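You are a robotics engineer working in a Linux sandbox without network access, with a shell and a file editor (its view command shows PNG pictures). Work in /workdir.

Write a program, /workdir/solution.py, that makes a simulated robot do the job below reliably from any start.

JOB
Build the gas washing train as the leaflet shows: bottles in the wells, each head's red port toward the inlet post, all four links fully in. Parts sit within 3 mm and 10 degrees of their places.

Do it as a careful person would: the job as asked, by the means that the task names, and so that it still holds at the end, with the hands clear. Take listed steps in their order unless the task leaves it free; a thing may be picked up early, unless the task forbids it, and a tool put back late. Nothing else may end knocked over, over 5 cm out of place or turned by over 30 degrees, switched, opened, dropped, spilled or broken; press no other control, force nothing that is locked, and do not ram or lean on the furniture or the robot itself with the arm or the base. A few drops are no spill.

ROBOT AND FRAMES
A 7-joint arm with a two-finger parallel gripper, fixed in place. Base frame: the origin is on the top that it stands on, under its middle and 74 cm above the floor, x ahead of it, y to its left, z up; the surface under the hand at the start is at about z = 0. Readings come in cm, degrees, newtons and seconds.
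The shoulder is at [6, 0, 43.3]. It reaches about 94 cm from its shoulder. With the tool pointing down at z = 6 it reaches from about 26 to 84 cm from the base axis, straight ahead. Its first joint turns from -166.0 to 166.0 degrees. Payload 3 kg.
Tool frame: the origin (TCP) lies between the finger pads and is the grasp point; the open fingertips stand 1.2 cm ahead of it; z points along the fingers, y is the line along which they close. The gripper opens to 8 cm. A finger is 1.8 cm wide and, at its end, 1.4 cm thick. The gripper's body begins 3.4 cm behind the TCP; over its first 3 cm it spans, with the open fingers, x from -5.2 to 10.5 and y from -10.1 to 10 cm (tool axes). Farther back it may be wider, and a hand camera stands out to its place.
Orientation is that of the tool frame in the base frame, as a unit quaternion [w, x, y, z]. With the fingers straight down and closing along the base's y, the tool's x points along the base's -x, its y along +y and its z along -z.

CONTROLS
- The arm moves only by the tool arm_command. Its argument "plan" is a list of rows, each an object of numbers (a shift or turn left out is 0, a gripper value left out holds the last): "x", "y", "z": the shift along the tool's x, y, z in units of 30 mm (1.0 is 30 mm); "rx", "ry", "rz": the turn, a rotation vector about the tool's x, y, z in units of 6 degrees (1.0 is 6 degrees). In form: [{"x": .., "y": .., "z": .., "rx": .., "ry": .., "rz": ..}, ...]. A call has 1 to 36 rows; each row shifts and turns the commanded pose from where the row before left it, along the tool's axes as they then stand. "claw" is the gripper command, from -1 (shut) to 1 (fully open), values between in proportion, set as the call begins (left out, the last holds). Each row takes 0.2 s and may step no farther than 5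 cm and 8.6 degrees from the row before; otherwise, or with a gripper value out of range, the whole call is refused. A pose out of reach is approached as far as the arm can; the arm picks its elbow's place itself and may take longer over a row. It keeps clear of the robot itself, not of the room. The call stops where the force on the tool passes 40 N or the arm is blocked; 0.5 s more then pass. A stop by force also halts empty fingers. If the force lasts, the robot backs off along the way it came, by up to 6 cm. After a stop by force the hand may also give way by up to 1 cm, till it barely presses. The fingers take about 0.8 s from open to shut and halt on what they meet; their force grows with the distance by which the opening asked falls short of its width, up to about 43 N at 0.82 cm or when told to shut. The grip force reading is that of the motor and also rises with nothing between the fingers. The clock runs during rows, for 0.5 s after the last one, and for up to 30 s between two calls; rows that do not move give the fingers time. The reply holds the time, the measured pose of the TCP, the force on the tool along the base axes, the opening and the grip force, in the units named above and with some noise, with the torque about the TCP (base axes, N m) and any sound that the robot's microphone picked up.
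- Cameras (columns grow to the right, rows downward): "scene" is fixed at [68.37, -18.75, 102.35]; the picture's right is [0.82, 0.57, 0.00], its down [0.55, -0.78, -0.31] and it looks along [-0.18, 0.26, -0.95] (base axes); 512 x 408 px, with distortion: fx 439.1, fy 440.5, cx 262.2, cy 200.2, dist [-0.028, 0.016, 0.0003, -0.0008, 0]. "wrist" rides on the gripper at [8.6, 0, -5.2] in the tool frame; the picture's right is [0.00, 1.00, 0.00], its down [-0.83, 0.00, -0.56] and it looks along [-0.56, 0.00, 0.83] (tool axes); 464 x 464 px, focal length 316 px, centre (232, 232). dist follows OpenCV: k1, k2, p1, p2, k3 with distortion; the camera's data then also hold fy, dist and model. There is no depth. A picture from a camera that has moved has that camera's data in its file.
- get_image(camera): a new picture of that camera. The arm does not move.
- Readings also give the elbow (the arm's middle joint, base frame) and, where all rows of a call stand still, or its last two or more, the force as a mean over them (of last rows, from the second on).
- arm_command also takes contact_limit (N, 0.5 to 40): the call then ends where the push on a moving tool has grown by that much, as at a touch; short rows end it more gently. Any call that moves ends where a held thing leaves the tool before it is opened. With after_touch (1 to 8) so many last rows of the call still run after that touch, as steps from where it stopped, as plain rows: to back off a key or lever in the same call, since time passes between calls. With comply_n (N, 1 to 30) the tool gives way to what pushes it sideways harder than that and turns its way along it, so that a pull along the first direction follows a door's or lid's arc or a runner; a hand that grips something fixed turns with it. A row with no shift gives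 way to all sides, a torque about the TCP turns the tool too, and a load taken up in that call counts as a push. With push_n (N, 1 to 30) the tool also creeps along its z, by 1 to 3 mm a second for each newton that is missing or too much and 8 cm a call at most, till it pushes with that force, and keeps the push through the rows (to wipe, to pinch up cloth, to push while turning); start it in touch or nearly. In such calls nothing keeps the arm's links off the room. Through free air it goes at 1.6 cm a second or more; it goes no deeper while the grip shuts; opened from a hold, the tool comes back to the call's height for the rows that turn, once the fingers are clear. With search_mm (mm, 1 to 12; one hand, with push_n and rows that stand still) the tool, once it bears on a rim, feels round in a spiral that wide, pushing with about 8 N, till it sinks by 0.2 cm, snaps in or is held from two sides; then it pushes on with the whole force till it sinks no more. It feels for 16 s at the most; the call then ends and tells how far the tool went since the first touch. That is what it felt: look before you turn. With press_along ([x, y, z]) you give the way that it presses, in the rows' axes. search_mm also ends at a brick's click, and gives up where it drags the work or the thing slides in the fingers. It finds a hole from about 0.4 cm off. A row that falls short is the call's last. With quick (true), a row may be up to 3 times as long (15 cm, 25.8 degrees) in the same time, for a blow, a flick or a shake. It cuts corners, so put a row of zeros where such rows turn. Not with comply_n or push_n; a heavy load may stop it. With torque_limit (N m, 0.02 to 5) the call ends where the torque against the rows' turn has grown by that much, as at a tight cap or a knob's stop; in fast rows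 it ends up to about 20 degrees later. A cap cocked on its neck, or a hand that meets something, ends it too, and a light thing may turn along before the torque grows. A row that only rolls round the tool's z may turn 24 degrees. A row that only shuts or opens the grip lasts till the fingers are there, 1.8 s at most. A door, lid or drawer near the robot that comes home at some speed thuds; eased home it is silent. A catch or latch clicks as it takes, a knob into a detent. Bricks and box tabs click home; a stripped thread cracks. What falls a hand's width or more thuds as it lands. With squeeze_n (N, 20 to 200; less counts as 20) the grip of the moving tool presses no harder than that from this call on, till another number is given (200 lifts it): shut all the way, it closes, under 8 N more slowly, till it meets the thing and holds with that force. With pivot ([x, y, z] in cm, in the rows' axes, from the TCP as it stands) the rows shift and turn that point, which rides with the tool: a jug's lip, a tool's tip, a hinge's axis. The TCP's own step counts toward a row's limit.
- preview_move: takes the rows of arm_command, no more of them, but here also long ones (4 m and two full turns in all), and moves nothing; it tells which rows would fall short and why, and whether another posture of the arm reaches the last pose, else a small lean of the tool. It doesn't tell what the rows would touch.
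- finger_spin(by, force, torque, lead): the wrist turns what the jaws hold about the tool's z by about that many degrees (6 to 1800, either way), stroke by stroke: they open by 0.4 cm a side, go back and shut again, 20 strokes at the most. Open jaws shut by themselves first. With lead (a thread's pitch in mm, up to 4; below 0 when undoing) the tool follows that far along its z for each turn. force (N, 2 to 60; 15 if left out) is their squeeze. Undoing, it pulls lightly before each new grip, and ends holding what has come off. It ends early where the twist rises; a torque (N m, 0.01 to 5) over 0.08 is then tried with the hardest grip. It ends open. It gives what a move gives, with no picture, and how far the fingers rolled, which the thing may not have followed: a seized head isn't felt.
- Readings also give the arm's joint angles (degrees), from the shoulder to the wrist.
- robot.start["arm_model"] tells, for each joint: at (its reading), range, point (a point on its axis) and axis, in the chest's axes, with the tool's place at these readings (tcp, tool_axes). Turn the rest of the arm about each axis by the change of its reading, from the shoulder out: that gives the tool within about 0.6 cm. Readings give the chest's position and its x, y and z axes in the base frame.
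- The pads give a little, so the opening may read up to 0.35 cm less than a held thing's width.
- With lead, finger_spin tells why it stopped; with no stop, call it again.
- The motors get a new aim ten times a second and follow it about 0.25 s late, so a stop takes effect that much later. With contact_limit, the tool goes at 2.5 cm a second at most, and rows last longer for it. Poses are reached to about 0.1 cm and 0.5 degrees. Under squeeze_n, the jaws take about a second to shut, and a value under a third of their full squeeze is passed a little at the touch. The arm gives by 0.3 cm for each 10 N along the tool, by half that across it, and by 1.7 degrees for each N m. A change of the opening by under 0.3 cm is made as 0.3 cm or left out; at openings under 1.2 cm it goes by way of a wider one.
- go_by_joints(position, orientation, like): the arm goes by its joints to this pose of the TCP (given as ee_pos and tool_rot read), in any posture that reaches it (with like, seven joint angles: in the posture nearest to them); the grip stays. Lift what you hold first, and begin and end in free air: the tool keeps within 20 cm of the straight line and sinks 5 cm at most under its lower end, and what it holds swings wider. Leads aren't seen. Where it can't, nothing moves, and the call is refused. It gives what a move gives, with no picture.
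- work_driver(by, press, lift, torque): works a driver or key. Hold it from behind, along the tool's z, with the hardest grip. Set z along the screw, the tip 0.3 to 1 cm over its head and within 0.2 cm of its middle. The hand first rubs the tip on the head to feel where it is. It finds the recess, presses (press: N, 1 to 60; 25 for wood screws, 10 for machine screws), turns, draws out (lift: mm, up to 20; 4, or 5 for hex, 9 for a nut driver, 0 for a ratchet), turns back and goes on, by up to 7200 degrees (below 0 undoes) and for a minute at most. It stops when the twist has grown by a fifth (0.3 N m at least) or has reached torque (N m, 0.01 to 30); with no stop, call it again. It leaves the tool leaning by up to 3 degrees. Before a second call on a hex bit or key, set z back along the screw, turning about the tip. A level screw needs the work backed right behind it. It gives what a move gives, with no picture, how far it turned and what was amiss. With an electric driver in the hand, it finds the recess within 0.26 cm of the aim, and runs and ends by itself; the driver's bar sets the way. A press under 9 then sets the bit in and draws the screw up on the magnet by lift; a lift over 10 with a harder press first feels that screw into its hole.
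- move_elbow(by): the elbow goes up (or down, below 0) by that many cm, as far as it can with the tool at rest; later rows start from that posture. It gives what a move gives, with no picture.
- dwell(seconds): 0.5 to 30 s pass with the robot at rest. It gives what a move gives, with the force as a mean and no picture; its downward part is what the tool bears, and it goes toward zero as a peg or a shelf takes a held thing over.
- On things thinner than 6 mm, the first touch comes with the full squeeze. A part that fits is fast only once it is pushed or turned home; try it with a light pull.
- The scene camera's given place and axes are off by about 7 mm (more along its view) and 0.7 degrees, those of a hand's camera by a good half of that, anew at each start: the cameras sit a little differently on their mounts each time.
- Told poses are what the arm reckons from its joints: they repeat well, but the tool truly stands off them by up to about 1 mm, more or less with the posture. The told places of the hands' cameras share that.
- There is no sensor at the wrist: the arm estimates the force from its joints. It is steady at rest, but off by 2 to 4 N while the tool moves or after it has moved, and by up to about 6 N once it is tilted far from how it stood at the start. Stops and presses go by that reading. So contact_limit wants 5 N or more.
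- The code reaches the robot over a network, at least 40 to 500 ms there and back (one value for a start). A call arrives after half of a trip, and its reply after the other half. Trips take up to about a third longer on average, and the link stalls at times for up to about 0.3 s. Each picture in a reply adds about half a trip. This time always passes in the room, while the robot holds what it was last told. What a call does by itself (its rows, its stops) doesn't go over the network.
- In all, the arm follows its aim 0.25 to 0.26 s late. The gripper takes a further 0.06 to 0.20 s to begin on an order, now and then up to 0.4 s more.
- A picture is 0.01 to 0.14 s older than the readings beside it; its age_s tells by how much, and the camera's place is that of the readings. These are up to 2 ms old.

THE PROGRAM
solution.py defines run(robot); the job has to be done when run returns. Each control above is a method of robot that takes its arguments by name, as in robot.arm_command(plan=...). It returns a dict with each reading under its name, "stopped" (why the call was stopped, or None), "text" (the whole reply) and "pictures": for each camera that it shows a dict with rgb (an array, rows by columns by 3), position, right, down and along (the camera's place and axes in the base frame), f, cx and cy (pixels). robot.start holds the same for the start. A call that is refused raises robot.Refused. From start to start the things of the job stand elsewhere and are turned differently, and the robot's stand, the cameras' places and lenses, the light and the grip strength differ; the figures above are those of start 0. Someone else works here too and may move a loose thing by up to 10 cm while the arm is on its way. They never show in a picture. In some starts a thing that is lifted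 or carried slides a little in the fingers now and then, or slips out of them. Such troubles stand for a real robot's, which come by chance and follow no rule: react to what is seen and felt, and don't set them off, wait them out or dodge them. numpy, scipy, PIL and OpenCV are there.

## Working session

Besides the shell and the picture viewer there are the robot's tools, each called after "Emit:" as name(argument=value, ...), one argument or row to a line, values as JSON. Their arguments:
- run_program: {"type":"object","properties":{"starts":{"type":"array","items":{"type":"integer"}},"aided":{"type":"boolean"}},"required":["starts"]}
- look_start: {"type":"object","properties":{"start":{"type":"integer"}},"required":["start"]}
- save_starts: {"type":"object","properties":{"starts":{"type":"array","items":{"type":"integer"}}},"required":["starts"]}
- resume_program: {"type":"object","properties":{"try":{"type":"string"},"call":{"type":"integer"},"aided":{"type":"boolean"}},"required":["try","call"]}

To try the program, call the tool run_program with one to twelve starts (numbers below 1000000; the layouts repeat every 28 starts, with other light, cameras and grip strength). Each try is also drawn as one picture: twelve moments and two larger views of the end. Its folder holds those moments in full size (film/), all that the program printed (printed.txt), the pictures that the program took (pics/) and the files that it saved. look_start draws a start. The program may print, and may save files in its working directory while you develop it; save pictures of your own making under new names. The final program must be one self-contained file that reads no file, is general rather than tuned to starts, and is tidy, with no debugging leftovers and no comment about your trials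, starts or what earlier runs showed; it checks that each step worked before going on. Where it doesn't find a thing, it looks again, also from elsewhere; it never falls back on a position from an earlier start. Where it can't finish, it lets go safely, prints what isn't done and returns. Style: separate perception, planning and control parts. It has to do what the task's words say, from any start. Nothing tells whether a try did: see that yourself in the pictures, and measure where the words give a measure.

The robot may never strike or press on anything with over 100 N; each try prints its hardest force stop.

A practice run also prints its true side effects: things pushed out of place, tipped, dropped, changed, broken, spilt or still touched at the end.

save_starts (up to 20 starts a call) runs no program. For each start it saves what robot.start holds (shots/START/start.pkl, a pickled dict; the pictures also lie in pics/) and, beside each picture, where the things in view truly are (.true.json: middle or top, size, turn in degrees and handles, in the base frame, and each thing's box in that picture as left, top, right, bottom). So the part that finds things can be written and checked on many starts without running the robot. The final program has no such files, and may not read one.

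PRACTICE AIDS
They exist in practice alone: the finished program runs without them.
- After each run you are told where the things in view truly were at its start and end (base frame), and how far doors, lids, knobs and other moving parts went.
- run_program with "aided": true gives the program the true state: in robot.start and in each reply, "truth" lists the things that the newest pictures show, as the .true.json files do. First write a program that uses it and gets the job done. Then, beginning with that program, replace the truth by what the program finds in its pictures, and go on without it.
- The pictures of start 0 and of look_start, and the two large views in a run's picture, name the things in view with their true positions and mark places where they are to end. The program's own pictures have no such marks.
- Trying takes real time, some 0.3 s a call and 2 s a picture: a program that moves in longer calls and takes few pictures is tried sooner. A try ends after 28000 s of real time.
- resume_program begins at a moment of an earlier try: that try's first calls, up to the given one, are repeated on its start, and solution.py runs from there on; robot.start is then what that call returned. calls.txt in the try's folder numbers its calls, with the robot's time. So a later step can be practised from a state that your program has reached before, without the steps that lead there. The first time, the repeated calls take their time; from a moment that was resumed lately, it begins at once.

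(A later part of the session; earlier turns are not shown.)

```bash
cd /workdir && wc -l src/* && cat src/c5_plan.py
```

```text
   151 src/a1_model.py
   172 src/a2_solids.py
   184 src/b1_view.py
   157 src/b2_fit.py
   415 src/b3_parts.py
   135 src/c1_kin.py
    61 src/c2_world.py
   136 src/c3_path.py
   303 src/c4_grasp.py
   267 src/c5_plan.py
    98 src/d1_arm.py
   210 src/d2_look.py
   259 src/d3_work.py
  2548 total

FALL_COST = 7.0  # of a high way with a weak hold


@dataclass
class Move:
    part: Part
    pick: Visit
    place: Visit
    seats: bool

    @property
    def cost(self):
        return self.pick.cost + self.place.cost


class Planner:
    """Decides which part goes where next, and how it is held."""

    def __init__(self, router, scene):
        self.router, self.kinematics, self.scene = router, router.kinematics, scene
        self.random, self.later_efforts = np.random.default_rng(0), {}

    def way_out(self, kind, visit, postures, solids):
        """For the postures that can leave a visit upward: the posture at the top, and the strain on the way."""
        grasp, tool = visit.grasp, visit.tool
        if headroom(apart_from(solids, kind, visit.frame), kind, visit.frame, tool, visit.slant)[0] < 0.2:
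            return []
        balls = loaded_hand(kind, grasp)
        low = withdrawn(tool, STRAIGHT[kind], visit.slant)
        column = np.array([lifted(low, rise) for rise in np.arange(2, 22 - STRAIGHT[kind])])
        for drift in (0, 8) if np.linalg.norm(tool[:2, 3]) < 50 else (0, -7):
            tops = moved(column, drift * outward(tool))
            clear = tool_clearance(over_loose_parts(solids), tops, balls) > 1.3
            stations = [low, (low + tops[clear.argmax()]) / 2, tops[clear.argmax()]]
            if not clear.any() or (drift and tool_clearance(solids, stations, balls).min() < 0.6):
                continue
            path = [np.array(postures)]
            good = self.router.arm_clearance(solids, path[0]) > 0.5
            for station in stations:
                joints, reached = self.kinematics.follow(np.tile(station, (len(good), 1, 1)), path[-1])
                good &= reached & (np.abs(joints - path[-1]).max(1) < 25)
                good &= self.router.arm_clearance(solids, joints) > 0.5
                path.append(joints)
            if good.any():
                return list(zip(path[-1][good], self.kinematics.strain(np.array(path)).max(0)[good] + abs(drift) / 20))
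        return []

    def reachable(self, kind, visits, solids, joints, most=96):
        """Those of the rated visits that the arm can make, with their postures; the best first among each dozen."""
        spare = self.kinematics.spare_reach(np.array([visit.tool for visit in visits]).reshape(-1, 4, 4))
        visits = list(itertools.compress(visits, spare > 0.1))[:most]
        for first in range(0, len(visits), 12):
            batch = visits[first:first + 12]
            found = [replace(visit, joints=top, cost=visit.cost + strain + np.abs(top - joints).max() / 300)
                     for visit, postures in zip(batch, self.kinematics.postures([visit.tool for visit in batch]))
                     if postures for top, strain in self.way_out(kind, visit, postures, solids)]
            yield from sorted(found, key=lambda visit: visit.cost)

    def picks(self, part, solids, proper):
        """The rated ways to take a part: the proper ones, or else any pinches."""
        if proper:
            return rated(proper_picks(part), solids)
        return pinches(self.kinematics, part, solids + [under_rack(self.scene.kit)], self.random)

    def pick_cost(self, part, solids, proper):
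        visits = self.reachable(part.kind, self.picks(part, solids, proper), solids, self.kinematics.zero, 36)
        return next((visit.cost for visit in visits), BLOCKED)

    def placings(self, part, pick, goals, solids):
        """The rated visits that take a part, held as after the visit `pick`, to the goals (frame, cost)."""
        if not pick.grasp.exact:
            tilted = lifted(tilted_rest(part.kind, pick), self.scene.kit[2, 3] + BOARD_TOP)
            hanging = [(shift(*centre_of(part.kind, frame)[:2]) @ turn("z", heading(frame[:3, 2])) @ tilted, cost + 2.5)
                       for frame, cost in goals if not part.upright]
            goals = hanging + [(rolled, cost) for frame, cost in goals
                               for rolled in rolled_level(part.kind, frame, pick.grasp.hold)]
        return rated([Visit(pick.grasp, *goal) for goal in goals], solids)

    def place(self, kind, visits, solids, joints):
        """The best of the rated visits that the loaded arm can swing to, or None."""
        return next((visit for visit in itertools.islice(self.reachable(kind, visits, solids, joints), 4)
                     if self.router.has_route(solids, joints, visit.joints, loaded_hand(kind, visit.grasp))), None)

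    def low_place(self, kind, visits, solids, pick):
        """The best of the rated visits that the arm can get to from a pick on a low way, or None."""
        def with_way(visit):
            distance, angle = pose_gap(plumb(pick.tool), plumb(visit.tool))
            return replace(visit, cost=visit.cost + distance / 15 + angle / 150)

        def is_clear(way):
            return all(tool_clearance(solids, stepped(way, *steps), balls, 1.0, 0.6).min() > 0.6
                       for steps in ((6, 30), (1, 5)))

        balls = hand_balls(pick.grasp.width) + load_balls(kind, inverse(pick.grasp.hold))
        visits, best = sorted(map(with_way, visits), key=lambda visit: visit.cost)[:48], None
        for height in (1.7, 3, 4.5, 6.5):
            batch = [replace(visit, low_way=way, cost=visit.cost + height / 3)
                     for visit in visits for way in low_ways(pick, visit, height)]
            batch = [visit for visit in batch if best is None or visit.cost + 0.5 < best.cost]
            ends = self.router.trace(solids, pick.joints, [[*v.low_way, v.tool] for v in batch]) if batch else ()
            for visit, end, strain in sorted(zip(batch, *ends), key=lambda option: option[0].cost + option[2]):
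                if visit.cost + strain > (best.cost if best else BLOCKED):
                    break
                for top, _ in self.way_out(kind, visit, [end], solids) if is_clear(visit.low_way) else ():
                    best = replace(visit, joints=top, cost=visit.cost + strain)
        return best

    def sequels(self, part, pick, goals, solids):
        """The visits that may follow a pick. A lying link gives the pads little hold, so it is best kept low."""
        visits = self.placings(part, pick, goals, solids)
        high = self.place(part.kind, visits, solids, pick.joints)
        if part.kind != "link" or part.upright:
            return [high]
        return [high and replace(high, cost=high.cost + FALL_COST), self.low_place(part.kind, visits, solids, pick)]

    def transfer(self, part, goals, joints, proper=True, seats=False):
        """The cheapest move of a part to one of the goals, or None."""
        solids, best, tried = self.scene.solids(without=[part]), None, []
        for pick in self.reachable(part.kind, self.picks(part, solids, proper), solids, joints, 180) if goals else ():
            if len(tried) > 20 or best and (len(tried) > 7 or pick.cost + 1 > best.cost - min(c for _, c in goals)):
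                break
            balls = hand_balls(pick.grasp.opening)
            if pick.grasp in tried or not self.router.has_route(solids, joints, pick.joints, balls):
                continue
            tried.append(pick.grasp)
            for place in filter(None, self.sequels(part, pick, goals, solids)):
                if best is None or pick.cost + place.cost < best.cost:
                    best = Move(part, pick, place, seats)
        return best

    def seating(self, part, joints):
        """The move of a part into the train, or None."""
        if part.kind == "link" and not part.upright:
            return None
        loose, body = self.scene.loose_solids(without=[part]), load_balls(part.kind, np.eye(4))
        seats = [self.scene.seat(part.kind, index) for index in self.scene.open_seats(part.kind)]
        seats = [s for s in seats if tool_clearance(loose, [lifted(s, rise) for rise in (0, 2, 4)], body).min() > 0.2]
        seats = seats if part.kind == "bottle" else seats[-1:]
        return self.transfer(part, [(goal, 0.0) for s in seats for goal in alike(part.kind, s)], joints, seats=True)

    def spare_places(self, part, upright):
        """The poses on the board or in the rack where a part may wait, with their costs."""
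        scene, kind = self.scene, part.kind
        if kind == "head" and upright:
            others = [head.mark for head in scene.of_kind("head") if head is not part]
            return [(site @ turn("z", yaw), 0.0) for site in scene.head_sites()[:4] for yaw in range(0, 360, 30)
                    if all(np.linalg.norm(site[:3, 3] - other) > 2 for other in others)]
        xs, ys = (-27.5, -24.5, -21.5, -18, -12, -6, 0, 6, 12, 17), (-14.5, -11, -7.5, -3, 2, 6, 9)
        spots = frames_around(scene.kit @ shift(z=BOARD_TOP), xs, ys, range(0, 360, 30))
        frames = np.concatenate([spots @ rest for rest in rest_poses(kind, upright)])
        body = load_balls(kind, np.eye(4))
        outline = carry(inverse(scene.kit), body[0][0] @ frames[:, :3, :3].transpose(0, 2, 1) + frames[:, None, :3, 3])
        on_board = (np.abs(outline[..., :2] - BOARD_MIDDLE) < np.subtract(BOARD_HALF, 0.6)).all((1, 2))
        room = tool_clearance([s for s in scene.fixtures() if not s.floor], frames, body, 4.0)
        apart = tool_clearance(scene.loose_solids(without=[part]), frames, body, 8.0)
        costs = (4 - room) / 4 + (8 - apart) / 4 + np.linalg.norm(frames[:, :3, 3] - part.mark, axis=1) / 60
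        costs += np.maximum(22 - (outline[..., 1].mean(1) - TABLE_EDGE_Y), 0) / 4  # from there it could fall off
        free = on_board & (room > 1.2) & (apart > 3)
        return list(zip(frames[free], costs[free]))

    def later_solids(self, part):
        """What will be in the way when it is a part's turn."""
        if part.kind != "link":
            return self.scene.solids(without=[part])
        others = self.scene.of_kind("bottle") + self.scene.of_kind("head") + [part]
        return self.scene.solids(without=others) + self.scene.finished_train()

    def waiting_places(self, part, upright):
        """The spare places from which a part can be taken properly when it is its turn, with that cost added."""
        places = self.spare_places(part, upright)
        if part.kind == "head" or not places:
            return places
        grasps, solids = [g for g, cost in proper_grasps(part.kind, upright) if cost < 0.5], self.later_solids(part)
        holds = [turn("z", yaw) @ grasp.hold for grasp in grasps for yaw in (0, 180)]
        tools = (np.array([frame for frame, _ in places])[:, None] @ holds).reshape(-1, 4, 4)
        costs = crowding(solids, tools, *np.outer([grasps[0].width, grasps[0].opening, 0], np.ones(len(tools))))
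        best = costs.reshape(len(places), -1).argsort(1)[:, :2] + len(holds) * np.arange(len(places))[:, None]
        best, onward = best[costs[best] < BLOCKED], np.full(len(places), BLOCKED)
        np.minimum.at(onward, best // len(holds), costs[best] + self.lifting_strain(tools[best], solids))
        return [(frame, cost + more) for (frame, cost), more in zip(places, onward)
                if more < 4 and np.linalg.norm(centre_of(part.kind, frame) - centre_of(part.kind, part.pose)) > 2]

    def lifting_strain(self, tools, solids):
        """For each tool pose, roughly the strain of the arm on a straight way up from there."""
        found = [(index, q) for index, postures in enumerate(self.kinematics.postures(tools, thorough=False))
                 for q in postures]
        result, strain = np.full(len(tools), BLOCKED), np.zeros(len(found))
        if found:
            owners, joints = map(np.array, zip(*found))
            for rise in (0, 6, 12, 18):
                joints, reached = self.kinematics.follow(lifted(tools[owners], rise), joints, 12)
                good = reached & (self.router.arm_clearance(solids, joints) > 1.5)
                strain = np.maximum(strain, np.where(good, self.kinematics.strain(joints), BLOCKED))
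            np.minimum.at(result, owners, strain)
        return result

    def refuge(self, part, pick, joints):
        """The visit to a place where a part that is held can be put for now, or None."""
        solids = self.scene.solids(without=[part])
        for upright in (True, False) if pick.grasp.exact else (part.upright,):
            visits = self.placings(part, pick, self.spare_places(part, upright), solids)
            visit = self.place(part.kind, visits, solids, joints)
            if visit is not None:
                return visit
        return None

    def escape(self, tool, joints, balls, held):
        """Tool poses that lead up from a pose until the hand is above all loose parts."""
        others, path = [solid for solid in self.scene.solids(without=[held]) if not solid.floor], []
        low = over_loose_parts([solid for solid in others if solid.frame[2, 3] < TRAIN_TOP + 5])
        while tool_clearance(low, tool, balls)[0] < 1.3 and tool[2, 3] < 30 and len(path) < 12:
            steps = np.array([withdrawn(tool, *way) for way in ((2, 0), (2, 0.5), (1, 1.3), (2, -0.8))])
            postures, reached = self.kinematics.follow(steps, np.tile(joints, (len(steps), 1)))
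            if not reached.any():
                break
            choice = np.where(reached, tool_clearance(others, steps, balls, 0.3), -np.inf).argmax()
            tool, joints = steps[choice], postures[choice]
            path.append(tool)
        return path

    def effort(self, part, solids):
        """What it costs to get a part out from among the solids."""
        cost = self.pick_cost(part, solids, True)
        return cost if cost < 3.5 else min(cost, 2.5 + self.pick_cost(part, solids, False))

    def would_be_shut_in(self, link):
        """Whether a link is better moved now, before the train is in the way."""
        if min(solid.distance(link.mark) for solid in self.scene.finished_train()) > 13:
            return False
        if (link, link.moves) not in self.later_efforts:
            self.later_efforts[link, link.moves] = self.effort(link, self.later_solids(link))
        later = self.later_efforts[link, link.moves]
        return later > 3.5 and later > 1.0 + self.effort(link, self.scene.solids(without=[link]))

    def preparations(self, part, joints):
        """Moves that make a part easier to seat: stood up at a spare place, or put there as it is."""
        if proper_picks(part):
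            yield self.transfer(part, self.waiting_places(part, True), joints)
        yield self.transfer(part, self.waiting_places(part, part.upright), joints, proper=False)

    def options(self, joints):
        """The moves to try, the most useful first; None for each that isn't possible."""
        scene = self.scene
        stage = next(kind for kind in STAGES if scene.open_seats(kind))
        loose = sorted((part for part in scene.parts if not part.seated and part.moves < 6),
                       key=lambda p: (p.moves > 2, p.upright == (p.kind == "bottle"),
                                      abs(carry(inverse(scene.kit), p.mark)[1])))
        due = [part for part in loose if part.kind == stage]
        for link in loose:
            if link.kind == "link" != stage and self.would_be_shut_in(link):
                yield from self.preparations(link, joints)
        for part in due:
            yield self.seating(part, joints)
            if stage == "bottle" and not part.upright:
                yield from self.preparations(part, joints)
        moves = [next(filter(None, self.preparations(part, joints)), None) for part in due
                 if not (part.kind == "head" and part.upright)]
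        yield from sorted(filter(None, moves), key=lambda move: move.cost + move.part.moves / 2)
        spots = [part.mark for part in due] + [scene.seat(stage, index)[:3, 3] for index in scene.open_seats(stage)]
        for part in loose:
            if part.kind not in (stage, "head") and np.linalg.norm((spots - part.mark)[:, :2], axis=1).min() < 9:
                yield from self.preparations(part, joints)

    def next_move(self, joints):
        return next((move for move in self.options(joints) if move is not None), None)
```

```bash
cd /workdir && cat src/c3_path.py && cat t20.py
```

```text
BEND = 2.0  # the height from which the hand's way up from a part is vertical
BLOCKED = 50.0  # costs from here on stand for what can't be done


def outward(tools):
    """The level direction away from the robot."""
    return unit(tools[..., :3, 3] * [1, 1, 0])


def lifted(tools, height):
    return moved(tools, height * UP)


def withdrawn(tools, height, slant):
    """Poses that much higher. Up to its bend the way slants outward, and the hand leans back to stay in reach."""
    if not np.any(slant):
        return lifted(tools, height)
    aside = outward(tools) * (np.asarray(slant) * min(height, BEND))[..., None]
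    result = moved(tools, height * UP + aside)
    result[..., :3, :3] = Rotation.from_rotvec(3 * np.cross(aside, UP), degrees=True).as_matrix() @ result[..., :3, :3]
    return result


def plumb(tool):
    """The tool's pose, turned about the TCP until the fingers point straight down."""
    return shift(*tool[:3, 3]) @ turn("z", heading(tool[:3, 1]) - 90) @ FINGERS_DOWN


def stepped(stops, length, angle):
    """The poses along straight lines through the stops, at most that length and angle apart."""
    poses = [stops[0]]
    for first, last in zip(stops, stops[1:]):
        way, spin = last[:3, 3] - first[:3, 3], spin_of(inverse(first) @ last)
        count = max(1, int(np.ceil(max(np.linalg.norm(way) / length, np.linalg.norm(spin) / angle))))
        poses += [moved(first @ nudge(np.r_[0, 0, 0, spin * i / count]), way * i / count) for i in range(1, count + 1)]
    return poses


def over_loose_parts(solids):
    """The solids, and a layer as high as a standing bottle: one may have been put anywhere."""
    return solids + [box(np.eye(4), (-200, 200), (-200, 200), (-10, BOARD_TOP + BOTTLE_HEIGHT - 0.6))]


class Router:
    """Finds clear postures and paths for the hand, with whatever it holds."""

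    def __init__(self, kinematics):
        self.kinematics = kinematics
        self.shunned = []  # postures that the arm could not get to

    def is_shunned(self, joints):
        return any(np.abs(joints - other).max() < 20 for other in self.shunned)

    def arm_clearance(self, solids, joints):
        centres, radii = self.kinematics.arm_balls(joints)
        return np.min([(solid.distance(centres) - radii).min(1) for solid in solids], axis=0)

    def is_clear(self, solids, stops, balls):
        """Whether swings through the postures keep a margin; it may be narrower near an end that is in a tight spot."""
        joints = np.concatenate([np.linspace(first, last, int(np.abs(last - first).max() / 1.5) + 3)
                                 for first, last in zip(stops, stops[1:])])
        travel = np.r_[0, np.abs(np.diff(joints, axis=0)).max(1).cumsum()]

        def keeps(room, margin, slack, gain):
            ramp = np.minimum(room[0] + gain * travel, room[-1] + gain * (travel[-1] - travel)) - slack
            return bool((room >= np.minimum(margin, ramp)).all())

        return (keeps(self.arm_clearance(solids, joints), 0.6, 0.8, 0.03)
                and keeps(tool_clearance(solids, self.kinematics.forward(joints)[0], balls), 1.6, 0.15, 0.06))

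    def raised(self, joints, height, share=0.0):
        """A posture with the tool turned as before, at least that high, and by a share nearer to easy reach."""
        tool = self.kinematics.forward(joints)[0][0]
        for pull in share * (np.linalg.norm(tool[:2, 3]) - 52) + np.array([0, 4, -6, 10, -14]):
            target = moved(tool, UP * max(height - tool[2, 3], 3) - pull * outward(tool))
            result, reached = self.kinematics.follow(target[None], joints[None], 40)
            if reached[0]:
                return result[0]
        return joints

    def detours(self, first, last):
        yield [last]
        for height, share in ((0, 0), (20, 0), (28, 0), (28, 0.7), (38, 0), (38, 1), (48, 0.5)):
            start, end = self.raised(first, height, share), self.raised(last, height, share)
            yield from ([start, last], [end, last], [start, end, last])
        start, end, random = self.raised(first, 34, 0.8), self.raised(last, 34, 0.8), np.random.default_rng(0)
        for spread in np.linspace(0, 1, 16):
            hub = (start + end) / 2 * [1, 0, 0, 0, spread, 0, 1] + [0, -5, 0, 132, 0, 53, 0]
            hub += spread * random.uniform(-1, 1, 7) * [40, 12, 20, 12, 40, 40, 60]
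            yield [start, np.clip(hub, self.kinematics.low + 8, self.kinematics.high - 8), end, last]

    def routes(self, solids, first, last, balls):
        """Lists of postures to swing through on a clear way from first to last, the simplest first."""
        solids = over_loose_parts(solids)
        for stops in self.detours(first, last):
            if self.is_clear(solids, [first] + stops, balls):
                yield stops

    def has_route(self, solids, first, last, balls):
        return not self.is_shunned(last) and any(self.routes(solids, first, last, balls))

    def trace(self, solids, joints, ways):
        """For ways of straight lines from a posture: the postures at their ends, and the strain on each way."""
        start = self.kinematics.forward(joints)[0][0]
        paths = [stepped([start, *way], 3, 10) for way in ways]
        joints, strain = np.tile(joints, (len(ways), 1)), np.zeros(len(ways))
        for step in range(1, max(map(len, paths))):
            before, targets = joints, np.array([path[min(step, len(path) - 1)] for path in paths])
            joints, good = self.kinematics.follow(targets, before, 8)
            good &= (np.abs(joints - before).max(1) < 22) & (self.arm_clearance(solids, joints) > 1.0)
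            strain = np.maximum(strain, np.where(good, self.kinematics.strain(joints), BLOCKED))
        return joints, strain

    def viewpoints(self, solids, joints, balls, sights, facings):
        """Postures for those of the sights (eye, target, cost) that are clear and in reach, the best first."""
        tools = np.array([camera_tool(eye, target, facing) for eye, target, _ in sights for facing in facings])
        costs = np.repeat([cost for _, _, cost in sights], len(facings)) + (1 + tools[:, 2, 2])
        clear = np.flatnonzero(tool_clearance(over_loose_parts(solids), tools, balls) > 1.7)
        clear = clear[np.argsort(costs[clear])]
        for first in range(0, len(clear), 36):
            batch = clear[first:first + 36]
            options = [(costs[index] + self.kinematics.strain(q) + np.abs(q - joints).max() / 150, q)
                       for index, postures in zip(batch, self.kinematics.postures(tools[batch], thorough=False))
                       for q in postures]
            options.sort(key=lambda option: option[0])
            yield from (q for _, q in options if self.arm_clearance(solids, q)[0] > 0.6 and not self.is_shunned(q))


def camera_tool(eye, target, facing):
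    """The tool pose that puts the hand's camera at eye, aimed at target, the fingers toward `facing`."""
    along = unit(np.subtract(target, eye))
    right = unit(np.cross(turn("z", facing)[:3, 0] + 0.3 * UP, along))
    return pose(eye, np.c_[right, np.cross(along, right), along]) @ inverse(CAMERA_IN_TOOL)


from rl import *
import sys,time
for a in sys.argv[1:]:
    n,k=a.split(':'); r=Run(n); sc,q=r.scene(int(k)); P=Planner(r.R,sc); t0=time.time(); m=P.next_move(q)
    if m is None: print(a,'none',time.time()-t0); continue
    g=m.pick.grasp; d=lambda p:'%s t%.0f'%((inverse(sc.kit)@p)[:3,3].round(1),angle_between(p[:3,2],UP))
    print(a,m.part.kind,d(m.part.pose),d(m.place.frame),'exact' if g.exact else 'pinch','w%.1f'%g.width,'lean %.0f/%.0f'%tuple(angle_between(v.tool[:3,2],-UP) for v in (m.pick,m.place)),'c %.1f %.1f'%(m.pick.cost,m.place.cost),m.pick.joints.round(),m.place.joints.round(),'%.0fs'%(time.time()-t0),flush=True)
```

```bash
cd /workdir && cat src/c4_grasp.py
```

```text
STRAIGHT = {"bottle": 4.5, "head": 8.0, "link": 3.5}  # how far a part is lifted or lowered in a straight line
MIDDLE = {"bottle": BOTTLE_HEIGHT / 2, "head": -HEAD_LENGTH / 3, "link": 2.3}  # along a part's z axis
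FLOOR = box(np.eye(4), (-50, 50), (-50, 50), (-50, 0), floor=True)


@dataclass(eq=False)
class Grasp:
    """A way to hold a part: the tool's pose in the part's frame, and the gap between the pads, shut and open."""
    hold: np.ndarray
    width: float
    opening: float
    exact: bool = True  # the part stays as it is while the fingers shut


@dataclass
class Visit:
    """The hand's way to a part at `frame`: from the posture `joints` down in straight lines."""
    grasp: Grasp
    frame: np.ndarray
    cost: float
    slant: float = 0.0  # of the way's last stretch
    joints: np.ndarray = None
    low_way: list = None  # the tool's poses, if it comes close over the board from where it took the part

    @property
    def tool(self):
        return self.frame @ self.grasp.hold


def pad_reach(lean):
    """How far the pads reach beyond the TCP, along a direction that far off the tool's z axis."""
    return 1.2 * abs(np.cos(np.radians(lean))) + 0.9 * abs(np.sin(np.radians(lean)))


def bottle_holds(upright):
    if upright:
        return 2 * BOTTLE_RADIUS, [(shift(z=z) @ turn("y", lean), cost + abs(lean) / 15)
                                   for z, cost in ((7.2, 0), (7.9, 0.4)) for lean in (0, -15, 15, -30, 30)]
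    return 2 * BOTTLE_RADIUS, [(shift(z=z) @ turn("y", lean) @ shift(z=0.3) @ turn("z", flip), cost)
                               for z, cost in ((6.6, 0.4), (7.4, 0.6)) for lean in (38, 42, 46, 50, 58, 64)
                               for flip in (0, 180)]


def head_holds(upright):
    return 2 * HEAD_RADIUS, [(shift(z=pad_reach(lean) + 0.3 - HEAD_HEIGHT) @ turn("z", yaw) @ turn("y", lean),
                              abs(lean) / 12) for yaw in range(0, 360, 20) for lean in (0, -12, 12, -24, 24)]


def link_holds(upright):
    """By the flat faces of its grip; a lying one across both legs, leaning, so that it can be stood up."""
    if upright:
        return 2 * GRIP_HALF[1], [(shift(z=GRIP_Z) @ turn("y", lean) @ shift(z=rise), abs(lean) / 15 + rise)
                                  for lean in (0, -15, 15, -30, 30) for rise in (0, 1.1)]
    return 2 * (LEG_X + LEG_RADIUS), [
        (shift(0, depth - pad_reach(90 - lean), 3.0) @ turn("x", lean) @ turn("z", flip), cost + (lean > 45))
        for lean in (38, 40, 50, 54, 58, 61) for depth, cost in ((0.5, 0), (0.35, 0.8)) for flip in (-90, 90)]


PROPER_HOLDS = {"bottle": bottle_holds, "head": head_holds, "link": link_holds}


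def alike(kind, frame):
    """The poses in which a part looks the same as in this one."""
    step = {"bottle": 15, "link": 180, "head": 360}[kind]
    return [frame @ turn("z", yaw) for yaw in range(0, 360, step)]


def rest_poses(kind, upright):
    """How a part can stand or lie on something level, round the origin."""
    if upright:
        return [np.eye(4)]
    if kind == "link":
        return [shift(z=GRIP_HALF[1]) @ turn("x", side) @ shift(z=-MIDDLE[kind]) for side in (90, -90)]
    return [shift(z=BOTTLE_RADIUS if kind == "bottle" else HEAD_RADIUS) @ turn("y", -90) @ shift(z=-MIDDLE[kind])]


def centre_of(kind, frame):
    return carry(frame, MIDDLE[kind] * UP)


def rolled_level(kind, frame, hold):
    """A round part's poses in which the fingers close along the frame's y axis; a link can't roll."""
    return [frame] if kind == "link" else [frame @ turn("z", side - heading(hold[:3, 1])) for side in (90, -90)]


def tilted_rest(kind, pick):
    """The pose round the origin in which a part, tilted as it is taken, or else a finger, meets the floor."""
    frame = turn("z", -heading(pick.frame[:3, 2])) @ pose(axes=pick.frame[:3, :3]) @ shift(z=-MIDDLE[kind])
    balls = loaded_hand(kind, pick.grasp) + hand_balls(pick.grasp.width)
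    return lifted(frame, 0.05 - tool_clearance([FLOOR], frame @ pick.grasp.hold, balls, 10, -10)[0])


def loaded_hand(kind, grasp):
    return hand_balls(grasp.opening) + load_balls(kind, inverse(grasp.hold))


@functools.lru_cache(maxsize=None)
def proper_grasps(kind, upright):
    """The grasps, with their costs, that let a part be seated, or stood up if it lies."""
    width, holds = PROPER_HOLDS[kind](upright)
    visits = [Visit(Grasp(hold @ FINGERS_DOWN, width, width + 1.1), np.eye(4), cost) for hold, cost in holds]
    standing = [visit.grasp for visit in (visits if upright else rated(visits, [FLOOR]))]
    return [(visit.grasp, visit.cost) for visit in visits if visit.grasp in standing]


def proper_picks(part):
    if not (part.upright or part.kind == "bottle" or part.kind == "link" and part.level):
        return []
    grasps = proper_grasps(part.kind, part.upright)
    return [Visit(grasp, frame, cost) for frame in alike(part.kind, part.pose) for grasp, cost in grasps]


def crowding(solids, tools, widths, openings, slants, hopeless=-0.01):
    """What it costs to bring the open hand down to each tool pose and to shut it there."""
    floors, others = [s for s in solids if s.floor], [s for s in solids if not s.floor]
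    lack = np.maximum(tools[:, 2, 2] + 0.35, 0) + np.maximum(np.abs(tools[:, 2, 1]) - 0.55, 0)
    for gaps in (openings, widths):
        lack += 0.04 - hand_clearance(floors, tools, gaps, np.where(lack > -hopeless, hopeless, 0.04), hopeless)
    room = np.where(lack > -hopeless, hopeless, 1.2)
    for rise in (0, 0.7, 1.4, BEND, 3, 4.5, 6.5, 9):
        live = room > hopeless
        if live.any():
            poses = withdrawn(tools[live], rise, slants[live])
            room[live] = hand_clearance(others, poses, openings[live], room[live], hopeless)
    lean = 1.5 * (1 + tools[:, 2, 2]) + 4 * np.abs(tools[:, 2, 1])
    return 2 * (1.2 - np.maximum(room, 0)) ** 2 + lean + penalty(lack + np.maximum(0.12 - room, 0))


def apart_from(solids, kind, frame):
    """Those of the solids that are near a part without touching it."""
    body = load_balls(kind, np.eye(4))
    return [solid for solid in solids if not solid.floor and 0.4 < tool_clearance([solid], frame, body, 9.0)[0] < 9]


def headroom(solids, kind, frames, tools, slants):
    """The room that a part has on its way up, if it is held at each frame and tool pose."""
    body, in_hand = load_balls(kind, np.eye(4)), np.linalg.inv(tools) @ frames
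    return np.min([tool_clearance(solids, withdrawn(tools, rise, slants) @ in_hand, body, 1.0, -3)
                   for rise in (BEND, 3.5, 5, 7, 9)], axis=0)


def penalty(lack):
    return np.where(lack > 1e-6, BLOCKED * (1 + lack), 0.0)


def rated(visits, solids):
    """Those of the visits that have room, with the crowding added to their costs; the cheapest first."""
    if not visits:
        return []
    columns = zip(*((v.tool, v.grasp.width, v.grasp.opening, v.slant) for v in visits))
    costs = crowding(solids, *map(np.array, columns)) + [visit.cost for visit in visits]
    return [replace(visits[i], cost=costs[i]) for i in np.argsort(costs, kind="stable") if costs[i] < BLOCKED]


def low_ways(pick, place, height):
    """Ways from one visit to another at that height: direct, or with the hand plumb while it turns round."""
    first, last = withdrawn(pick.tool, height, pick.slant), lifted(place.tool, height)
    across = pose(last[:3, 3], first[:3, :3])
    return [[first, last], [first, plumb(first), plumb(last), last], [first, across, plumb(across), plumb(last), last]]


@dataclass
class Handle:
    """A stretch of a part that the pads can pinch: across `axis`, or from any side if it is round."""
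    middle: tuple
    half: tuple
    axis: int
    round: bool
    width: float
    askew: float  # by how many degrees the fingers may be off; the part then turns as they shut
    cost: float = 0.0


HANDLES = {
    "bottle": [Handle((0, 0, BOTTLE_HEIGHT / 2), (0, 0, 4.0), 2, True, 2 * BOTTLE_RADIUS, 25)],
    "head": [Handle((0, 0, -HEAD_HEIGHT / 2), (0, 0, 0.7), 2, True, 2 * HEAD_RADIUS, 12),
             Handle((-PORT_OFFSET, 0, -6.5), (0, 0, 2.2), 2, True, 2 * TUBE_RADIUS, 35, 1.0)],
    "link": [Handle((0, 0, 1.9), (0, 0, 0.9), 0, False, 2 * (LEG_X + LEG_RADIUS), 12),
             Handle((0, 0, GRIP_Z), (0.5, 0, 0.5), 1, False, 2 * GRIP_HALF[1], 35),
             Handle((0, 0, GRIP_Z), (0.5, 0.3, 0), 2, False, 2 * GRIP_HALF[2], 25),
             Handle((-LEG_X, 0, 1.4), (0, 0, 1.0), 2, True, 2 * LEG_RADIUS, 55, 1.0),
             Handle((LEG_X, 0, 1.4), (0, 0, 1.0), 2, True, 2 * LEG_RADIUS, 55, 1.0)]}


class PinchSearch:
    """Seeks any way to pinch a part by a handle, for one that has to be put elsewhere first.

    A pinch is a row of numbers from -1 to 1: the hand's three angles, the spot on the handle, the spot
    on the pads, how far the fingers drag the part as they shut, their opening and the slant of the way.
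    """

    def __init__(self, kinematics, part, handle, solids):
        self.kinematics, self.part, self.handle, self.solids = kinematics, part, handle, solids
        self.overhead = [s for s in apart_from(solids, part.kind, part.pose) if s.frame[2, 3] > BLOCK_TOP]
        self.rows, self.costs = np.empty((0, 11)), np.empty(0)

    def shape(self, rows):
        """For each row the tool's pose, the part's pose when pinched, the opening, the slant, a cost and a lack."""
        part, handle = self.part, self.handle
        angles = rows[:, :3] * [200, 25, 65] + [0, 0, 180]
        tools = np.tile(np.eye(4), (len(rows), 1, 1))
        tools[:, :3, :3] = Rotation.from_euler("ZXY", angles, degrees=True).as_matrix()
        spots = carry(part.pose, handle.middle + rows[:, 3:6] * handle.half)
        drags, closing, axis = 2.5 * rows[:, 8] ** 3, tools[:, :3, 1], part.pose[:3, handle.axis]
        on_pad = np.c_[0.7 * rows[:, 6], drags, 0.5 + 0.55 * rows[:, 7]]
        tools[:, :3, 3] = spots - np.einsum("nij,nj->ni", tools[:, :3, :3], on_pad)
        along = np.outer(closing @ axis, axis)
        across = unit(closing - along if handle.round else along)
        askew = np.arccos(np.clip((across * closing).sum(1), -1, 1))
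        swing = Rotation.from_rotvec(unit(np.cross(across, closing)) * askew[:, None]).as_matrix()
        frames = np.tile(part.pose, (len(rows), 1, 1))
        frames[:, :3, :3] = swing @ part.pose[:3, :3]
        frames[:, :3, 3] = spots - drags[:, None] * closing + np.einsum("nij,nj->ni", swing, part.pose[:3, 3] - spots)
        openings = np.minimum(handle.width + 2 * np.abs(drags) + 2.5 + 1.5 * rows[:, 9], 7.9)
        slants = 1.5 * np.maximum(rows[:, 10], 0)
        overlap = np.minimum(0.9 - np.abs(on_pad[:, 0]), 1.2 - on_pad[:, 2])
        excess = np.degrees(askew) / handle.askew
        shallow = 2 * np.maximum(0.8 - overlap, 0) + 6 * np.maximum(0.45 - overlap, 0)
        costs = 0.7 + handle.cost + 1.5 * excess ** 2 + np.abs(drags) + slants + shallow
        return tools, frames, openings, slants, costs, 2 * np.maximum(excess - 1, 0)

    def rate(self, rows):
        tools, frames, openings, slants, costs, lack = self.shape(rows)
        spare = np.minimum(*(self.kinematics.spare_reach(withdrawn(tools, rise, slants)) for rise in (0, BEND)))
        lack += np.maximum(0.27 - spare, 0) + np.maximum(0.85 - self.kinematics.wrist_room(self.solids, tools), 0)
        live = lack < 2
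        tools, openings, slants = tools[live], openings[live], slants[live]
        widths, own = np.full(len(tools), self.handle.width), np.full(len(tools), 0.6)
        body = part_solids(self.part.kind, self.part.pose)
        for rise in (0, 0.5, 1, 1.5, BEND, 3, 4.5, 6):
            own = hand_clearance(body, withdrawn(tools, rise, slants), openings, own, -1)
        holds = np.linalg.inv(frames[live]) @ tools
        shut = hand_clearance(part_solids(self.part.kind, np.eye(4)), holds, widths + 0.4, 0.05, -1)
        above = headroom(self.overhead, self.part.kind, frames[live], tools, slants)
        lack[live] += np.maximum(0.25 - own, 0) + 0.05 - shut + np.maximum(0.35 - above, 0)
        tight = np.full(len(rows), 10 * BLOCKED)
        tight[live] = crowding(self.solids, tools, widths, openings, slants, -3) + 4 * (0.6 - own) + 2 * (1 - above)
        lack += np.maximum(tight / BLOCKED - 1, 0)
        costs[live] += self.laying_costs(holds, widths, openings)
        return costs + 0.7 * np.clip(2 - spare, 0, 2) + np.minimum(tight, 5) + penalty(lack)

    def laying_costs(self, holds, widths, openings):
        """How awkward it is to put the part to rest with each hold."""
        kind, costs = self.part.kind, []
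        for rest in rest_poses(kind, self.part.upright):
            for poses in zip(*(rolled_level(kind, rest, hold) for hold in holds)):
                cost = crowding([FLOOR], np.array(poses) @ holds, widths, openings, np.zeros(len(holds)), -2)
                costs.append(np.where(cost < BLOCKED, np.minimum(cost / 2, 1.5), 1 + cost / BLOCKED))
        return np.min(costs, axis=0) if costs else 0.0

    def add(self, rows):
        rows = np.clip(rows, -1, 1)
        self.rows, self.costs = np.r_[self.rows, rows], np.r_[self.costs, self.rate(rows)]

    def breed(self, random):
        """Seeks widely, then varies the best pinches less and less."""
        self.add(random.uniform(-1, 1, (1500, 11)))
        for spread in (0.4, 0.28, 0.2, 0.14, 0.1, 0.06):
            kin = self.varied(12, 0.15)
            rows = self.rows[kin + kin[:4] + kin[:2]].repeat(16, axis=0)
            steps = random.normal(0, spread, rows.shape) * np.r_[0.2, 1, 0.5, np.ones(8)]
            self.add(rows + steps * (random.random(rows.shape) < 0.6))

    def polish(self, random):
        """Varies the best pinches by their own differences, which run along a narrow gap."""
        for _ in range(25):
            best = self.rows[np.argsort(self.costs)[:60]]
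            first, second, third = best[random.integers(0, [[15], [60], [60]], (3, 120))]
            steps = random.uniform(0.3, 1.4, (120, 1)) * (second - third)
            self.add(first + steps + random.normal(0, 0.01, first.shape))

    def varied(self, count, apart):
        """The indices of the cheapest rows whose hand angles differ."""
        chosen, angles, costs = [], self.rows[:, :3] * [2, 0.25, 0.65], self.costs.copy()
        for _ in range(count):
            chosen.append(costs.argmin())
            costs[np.linalg.norm(angles - angles[chosen[-1]], axis=1) < apart] = np.inf
        return chosen

    def picks(self):
        chosen = self.varied(16, 0.08)
        return [Visit(Grasp(inverse(frame) @ tool, self.handle.width, opening, exact=False), frame, cost, slant)
                for tool, frame, opening, slant, _, _, cost in zip(*self.shape(self.rows[chosen]), self.costs[chosen])
                if cost < BLOCKED]


def pinches(kinematics, part, solids, random):
    """Rated pinches for a part. The search goes on for longer where it is tight."""
    searches, best = [PinchSearch(kinematics, part, handle, solids) for handle in HANDLES[part.kind]], np.inf
    for attempt in range(5):
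        for search in searches:
            if search.costs.min(initial=np.inf) <= best + 1.3 * BLOCKED:
                search.breed(random)
        leader = min(searches, key=lambda search: search.costs.min())
        if not 4.5 < leader.costs.min() < 3 * BLOCKED:
            break
        leader.polish(random)
        best = leader.costs.min()
        if attempt and best < BLOCKED:
            break
    return sorted((visit for search in searches for visit in search.picks()), key=lambda visit: visit.cost)
```

```bash
cd /workdir && cat src/d3_work.py; cat src/d1_arm.py
```

```text
ENTRY = {"bottle": BLOCK_TOP - WELL_FLOOR, "head": 1.3, "link": PORT_DEPTH}  # how deep a part goes into its seat
MOST_MOVES, MOST_IDLE_LOOKS = 50, 4


class Builder:
    """Carries the moves out and checks each step."""

    def __init__(self, robot):
        self.arm, self.scene = Arm(robot), Scene()
        self.lookout = Lookout(self.arm, self.scene)
        self.planner = Planner(self.arm.router, self.scene)
        self.held, self.grasp, self.origin = None, None, None
        self.moves, self.idle_looks = 0, 0

    def glide(self, *tools):
        """Moves through free air, along straight lines."""
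        if not self.arm.line(*[(tool, 2.0) for tool in tools]):
            self.check_hold()
            raise Trouble(f"a move was stopped: {self.arm.stopped}")

    def creep(self, *tools):
        """Moves slowly along straight lines, feeling for anything in the way."""
        if not self.arm.line(*[(tool, 0.5) for tool in tools], contact_limit=8):
            self.check_hold()
            raise Trouble("something was touched on the way")

    def withdraw(self, kind, slant, top):
        """Takes the hand from a part's place up to the pose `top`."""
        if slant:
            self.creep(withdrawn(self.arm.aim, BEND, slant))
        self.glide(lifted(self.arm.aim, STRAIGHT[kind] - BEND * bool(slant)), top)

    def check_hold(self):
        """Raises Trouble if the part has left the fingers."""
        if self.held is not None and abs(self.arm.width - self.grasp.width + 0.05) > min(0.45, 0.7 * self.grasp.width):
            part, self.held = self.held, None
            part.pose = self.arm.pose @ inverse(self.grasp.hold)
            self.lookout.forget(part)
            raise Trouble(f"the {part.kind} is not in the fingers")

    def hand(self, opening):
        """The balls that cover the hand and what it holds."""
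        return hand_balls(opening) + (load_balls(self.held.kind, inverse(self.grasp.hold)) if self.held else [])

    def hover(self, visit):
        """Brings the hand over a place. Returns the tool's pose there."""
        solids = self.scene.solids(without=[self.held])
        try:
            if not self.arm.travel(solids, visit.joints, self.hand(visit.grasp.opening)):
                raise Trouble("no clear way was found")
        finally:
            self.check_hold()
        return self.arm.aim

    def carry_low(self, visit):
        """Takes the held part over a place on the visit's low way. Returns the tool's pose high over it."""
        for tool in visit.low_way:
            self.creep(tool)
            self.check_hold()
        return self.arm.kinematics.forward(visit.joints)[0][0]

    def pick(self, move):
        """Takes a part and lifts it."""
        arm, part, visit = self.arm, move.part, move.pick
        grasp, hold = visit.grasp, inverse(part.pose) @ visit.tool

        def above(height):
            return withdrawn(part.pose @ hold, height, visit.slant)

        arm.claw(grasp.opening)
        top = self.hover(visit)
        view = self.lookout.look()
        self.lookout.confirm(part, view)
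        self.lookout.check_surroundings(view, part.mark)
        self.creep(above(STRAIGHT[part.kind]), above(3.5))
        self.lookout.confirm(part, self.lookout.look())
        self.glide(above(3.0))
        for _ in range(2):
            if arm.line((above(BEND), 0.5), (above(0), 0.5), contact_limit=7) or pose_gap(arm.pose, above(0))[0] < 0.35:
                break
        else:
            self.lookout.forget(part)
            arm.router.shunned.append(visit.joints)
            raise Trouble(f"the hand met something on its way to the {part.kind}")
        if arm.stopped:
            self.glide(lifted(arm.pose, 0.1))
        arm.claw(0)
        off = inverse(above(0)) @ arm.pose
        off[1, 3] = 0  # the fingers bring the part to their middle
        width = grasp.width if grasp.exact else max(arm.width + 0.05, 0.3)
        self.held, self.grasp = part, replace(grasp, hold=grasp.hold @ off, width=width)
        self.origin = replace(visit, frame=above(0) @ inverse(grasp.hold))
        self.check_hold()
        if move.place.low_way:
            self.creep(withdrawn(arm.aim, 1.5, visit.slant))
        else:
            self.withdraw(part.kind, visit.slant, top)
        self.check_hold()

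    def look_at_load(self):
        """Measures how the part sits in the fingers. Returns the view."""
        view, part = self.lookout.look(), self.held
        frame = fit_held(part.kind, view, view.tool @ inverse(self.grasp.hold)) if self.grasp.exact else None
        if frame is not None:
            self.grasp = replace(self.grasp, hold=inverse(frame) @ view.tool)
        part.pose = view.tool @ inverse(self.grasp.hold)
        return view

    def over(self, frame, height):
        """The tool's pose that puts the held part that high over a frame."""
        return lifted(frame @ self.grasp.hold, height)

    def height_over(self, frame):
        return self.arm.pose[2, 3] - self.over(frame, 0)[2, 3]

    def push_home(self, goal):
        """Lowers the held part into its seat. Tells whether it is all the way in."""
        arm = self.arm
        for feel in (True, False):
            arm.line((lifted(arm.aim, self.over(goal, -0.7)[2, 3] - arm.aim[2, 3]), 0.5), contact_limit=8)
            self.check_hold()
            if self.height_over(goal) < 0.3:
                return True
            if feel:
                arm.feel_for_hole()
        return False

    def seat(self, move):
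        """Puts the held part into the train."""
        kind = move.part.kind
        top = self.hover(move.place)
        for _ in range(3):
            goal = self.lookout.find_seat(move, self.look_at_load())
            if kind == "head":  # its dip tube is off the middle and goes in first
                entry = goal @ shift(x=0.6)
                self.creep(self.over(entry, STRAIGHT[kind]))
                if not self.arm.line((self.over(entry, 5.0), 0.5), contact_limit=7):
                    self.glide(self.over(entry, STRAIGHT[kind]), top)
                    continue
            else:
                self.creep(self.over(goal, STRAIGHT[kind]))
            self.creep(self.over(goal, ENTRY[kind] + 1.2))
            self.look_at_load()
            self.creep(self.over(goal, ENTRY[kind] + 0.7))
            if self.push_home(goal):
                return self.release(goal, top)
            self.glide(lifted(self.arm.aim, STRAIGHT[kind] - ENTRY[kind]), top)
        raise Trouble(f"the {kind} did not go in")

    def park(self, visit, swung=False):
        """Sets the held part down at a spare place. One that has swung in the fingers touches down early."""
        kind, frame, slack = self.held.kind, visit.frame, 0.4 if self.grasp.exact else 1.6
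        top = self.carry_low(visit) if visit.low_way else self.hover(visit)
        for height in (STRAIGHT[kind], STRAIGHT[kind] - 1.5):
            self.look_at_load()
            if not self.arm.line((self.over(frame, min(height, self.height_over(frame))), 0.5), contact_limit=8):
                break
        else:
            self.arm.line((self.over(frame, slack), 0.5), (self.over(frame, -0.15), 0.1), contact_limit=6)
        self.check_hold()
        if self.height_over(frame) > (BOTTLE_HEIGHT if swung else slack):
            self.scene.suspects.append(frame[:3, 3])
            raise Trouble("something is in the way at the spare place")
        self.release(frame, top)

    def release(self, frame, top):
        """Lets go of the part, backs off and checks that it stays where it was put."""
        part, self.held = self.held, None
        part.pose, part.level = frame, True
        if part.kind == "bottle" and not part.upright:
            part.pose = frame_along(frame[:3, 3], frame[:3, 2])
        self.arm.claw(self.grasp.opening)
        self.withdraw(part.kind, 0, top)
        if self.grasp.exact:
            self.lookout.confirm(part, self.lookout.look())
            part.seated = self.scene.seat_of(part) is not None
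        else:
            self.lookout.forget(part)
            self.lookout.find_anew(part)

    def rise(self):
        """Takes the hand up, out from among the parts."""
        for tool in self.planner.escape(self.arm.pose, self.arm.joints, self.hand(self.arm.width), self.held):
            if not self.arm.line((tool, 1.0), contact_limit=12):
                break

    def make_safe(self):
        """Empties the hand, at a spare place or else where the part came from, and takes it up."""
        for attempt in range(5):
            try:
                self.check_hold()
                if self.held is None:
                    break
                self.rise()
                origin = replace(self.origin, grasp=self.grasp)
                visit = self.planner.refuge(self.held, origin, self.arm.joints) if attempt < 3 else None
                self.park(visit or origin, swung=attempt > 0 or not self.grasp.exact)
            except Trouble as trouble:
                print(f"{trouble}; trying again")
        if self.held is not None:
            self.arm.line((lifted(self.arm.aim, -25), 0.5), contact_limit=6)
            self.lookout.forget(self.held)
            self.held = None
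        if self.arm.shut:
            self.arm.claw(self.grasp.opening)
        self.rise()

    def step(self):
        """Makes the next move. Tells whether the job is done."""
        if not any(self.scene.open_seats(kind) for kind in STAGES):
            self.lookout.audit()
            if any(self.scene.open_seats(kind) for kind in STAGES):
                raise Trouble("the train is not as it should be")
            return True
        move = self.planner.next_move(self.arm.joints)
        if move is None:
            self.arm.router.shunned.clear()
            for part in self.scene.parts[:]:
                if not part.seated:
                    self.lookout.forget(part)
            raise Trouble("no way was found to go on")
        move.part.moves += 1
        self.moves, self.idle_looks = self.moves + 1, 0
        self.pick(move)
        if move.seats:
            self.seat(move)
        else:
            self.park(move.place)
        return False

    def build(self):
        """Works until the job is done, or until looking again no longer helps. Tells whether it is done."""
        while self.moves < MOST_MOVES and self.idle_looks < MOST_IDLE_LOOKS:
            self.idle_looks += 1
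            try:
                if self.scene.kit is None:
                    self.lookout.take_stock(self.lookout.find_bench(), OUTSKIRTS)
                else:
                    self.lookout.survey()
                while self.moves < MOST_MOVES:
                    if self.step():
                        return True
            except Trouble as trouble:
                print(f"{trouble}; looking again")
                self.make_safe()
        return False


def run(robot):
    builder = Builder(robot)
    if builder.build():
        print("The gas washing train is built.")
    elif builder.scene.kit is None:
        print("Nothing is done: the kit was not found.")
    else:
        left = [f"{kind} {index + 1}" for kind in STAGES for index in builder.scene.open_seats(kind)]
        print("Not done:", ", ".join(left) or "the last check")
# ======================================================================================
# Control
# ======================================================================================


class Arm:
    """The robot's commands, in terms of base-frame poses."""

    def __init__(self, robot):
        self.robot = robot
        self.kinematics = Kinematics(robot.start)
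        self.router = Router(self.kinematics)
        self.read(robot.start)
        self.aim, self.shut = self.pose, False

    def read(self, reply):
        w, x, y, z = reply["tool_rot"]
        self.pose = pose(reply["ee_pos"], Rotation.from_quat([x, y, z, w]).as_matrix())
        self.joints = np.array(reply["joint angles"], float)
        self.width, self.stopped = reply["width"], reply["stopped"]
        return reply

    def swing(self, joints, splits=2):
        """Goes to a posture by the joints; with a load, in short swings. Tells whether the robot accepted them."""
        if np.abs(joints - self.joints)[:6].max() > (45 if self.shut else 90):
            return self.swing((self.joints + joints) / 2, splits) and self.swing(joints, splits)
        target = self.kinematics.forward(joints)[0][0]
        x, y, z, w = Rotation.from_matrix(target[:3, :3]).as_quat().tolist()
        try:
            self.read(self.robot.go_by_joints(position=target[:3, 3].tolist(), orientation=[w, x, y, z],
                                              like=joints.tolist()))
        except self.robot.Refused:
            return splits > 0 and self.swing((self.joints + joints) / 2, splits - 1) and self.swing(joints, splits - 1)
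        self.aim = self.pose if self.stopped else target
        if self.stopped:
            raise Trouble(f"a move was stopped: {self.stopped}")
        return True

    def travel(self, solids, joints, balls):
        """Goes to a posture on a clear way. Tells whether it got there."""
        for refused in range(5):
            stops = next(itertools.islice(self.router.routes(solids, self.joints, joints, balls), refused, None), None)
            if stops is not None and all(self.swing(stop) for stop in stops):
                return True
            if (stops is None or refused == 2) and not self.back_off(solids, balls):
                break
        self.router.shunned.append(joints)
        return False

    def back_off(self, solids, balls):
        """Takes the tool straight toward a roomy place, as far as the way is clear. Tells whether it moved."""
        first = self.aim
        way = (52 - np.linalg.norm(first[:2, 3])) * outward(first) + max(34 - first[2, 3], 0) * UP
        steps = np.array([moved(first, share * way) for share in np.linspace(0, 1, 12)])
        room = tool_clearance(over_loose_parts(solids), steps, balls)
        last = steps[np.cumprod(room > min(room[0] - 0.1, 1.3)).sum() - 1]
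        if pose_gap(first, last)[0] < 3:
            return False
        if not self.line((last, 2.0)):
            raise Trouble(f"a move was stopped: {self.stopped}")
        return True

    def rows(self, first, last, length):
        poses = stepped([first, last], length, 6)
        steps = [inverse(before) @ after for before, after in zip(poses, poses[1:])]
        return [dict(zip(("x", "y", "z", "rx", "ry", "rz"), np.r_[step[:3, 3] / 3, spin_of(step) / 6].tolist()))
                for step in steps]

    def line(self, *legs, **options):
        """Moves straight through (pose, cm per row) legs. Tells whether it got to the end."""
        rows, last = [], self.aim
        for target, step in legs:
            rows += self.rows(last, target, step)
            last = target
        for first in range(0, len(rows), 36):
            self.read(self.robot.arm_command(plan=rows[first:first + 36], **options))
            if self.stopped:
                self.aim = self.pose
                return False
        self.aim = last
        return True

    def feel_for_hole(self):
        """Feels round in a small spiral, pushing down lightly, till the held part sinks in."""
        down = (-self.pose[2, :3]).tolist()
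        self.read(self.robot.arm_command(plan=[{}] * 5, push_n=8, search_mm=4, press_along=down))
        self.aim = pose(self.pose[:3, 3], self.aim[:3, :3])

    def claw(self, opening):
        """Sets the opening; 0 grips with the full force."""
        self.shut = opening == 0
        rows = 2 + int(abs(self.width - opening) / 2.5)
        self.read(self.robot.arm_command(plan=[{}] * rows, claw=min(opening, 8.0) / 4 - 1))

    def picture(self, camera):
        return self.robot.get_image(camera=camera)["pictures"][camera]
```

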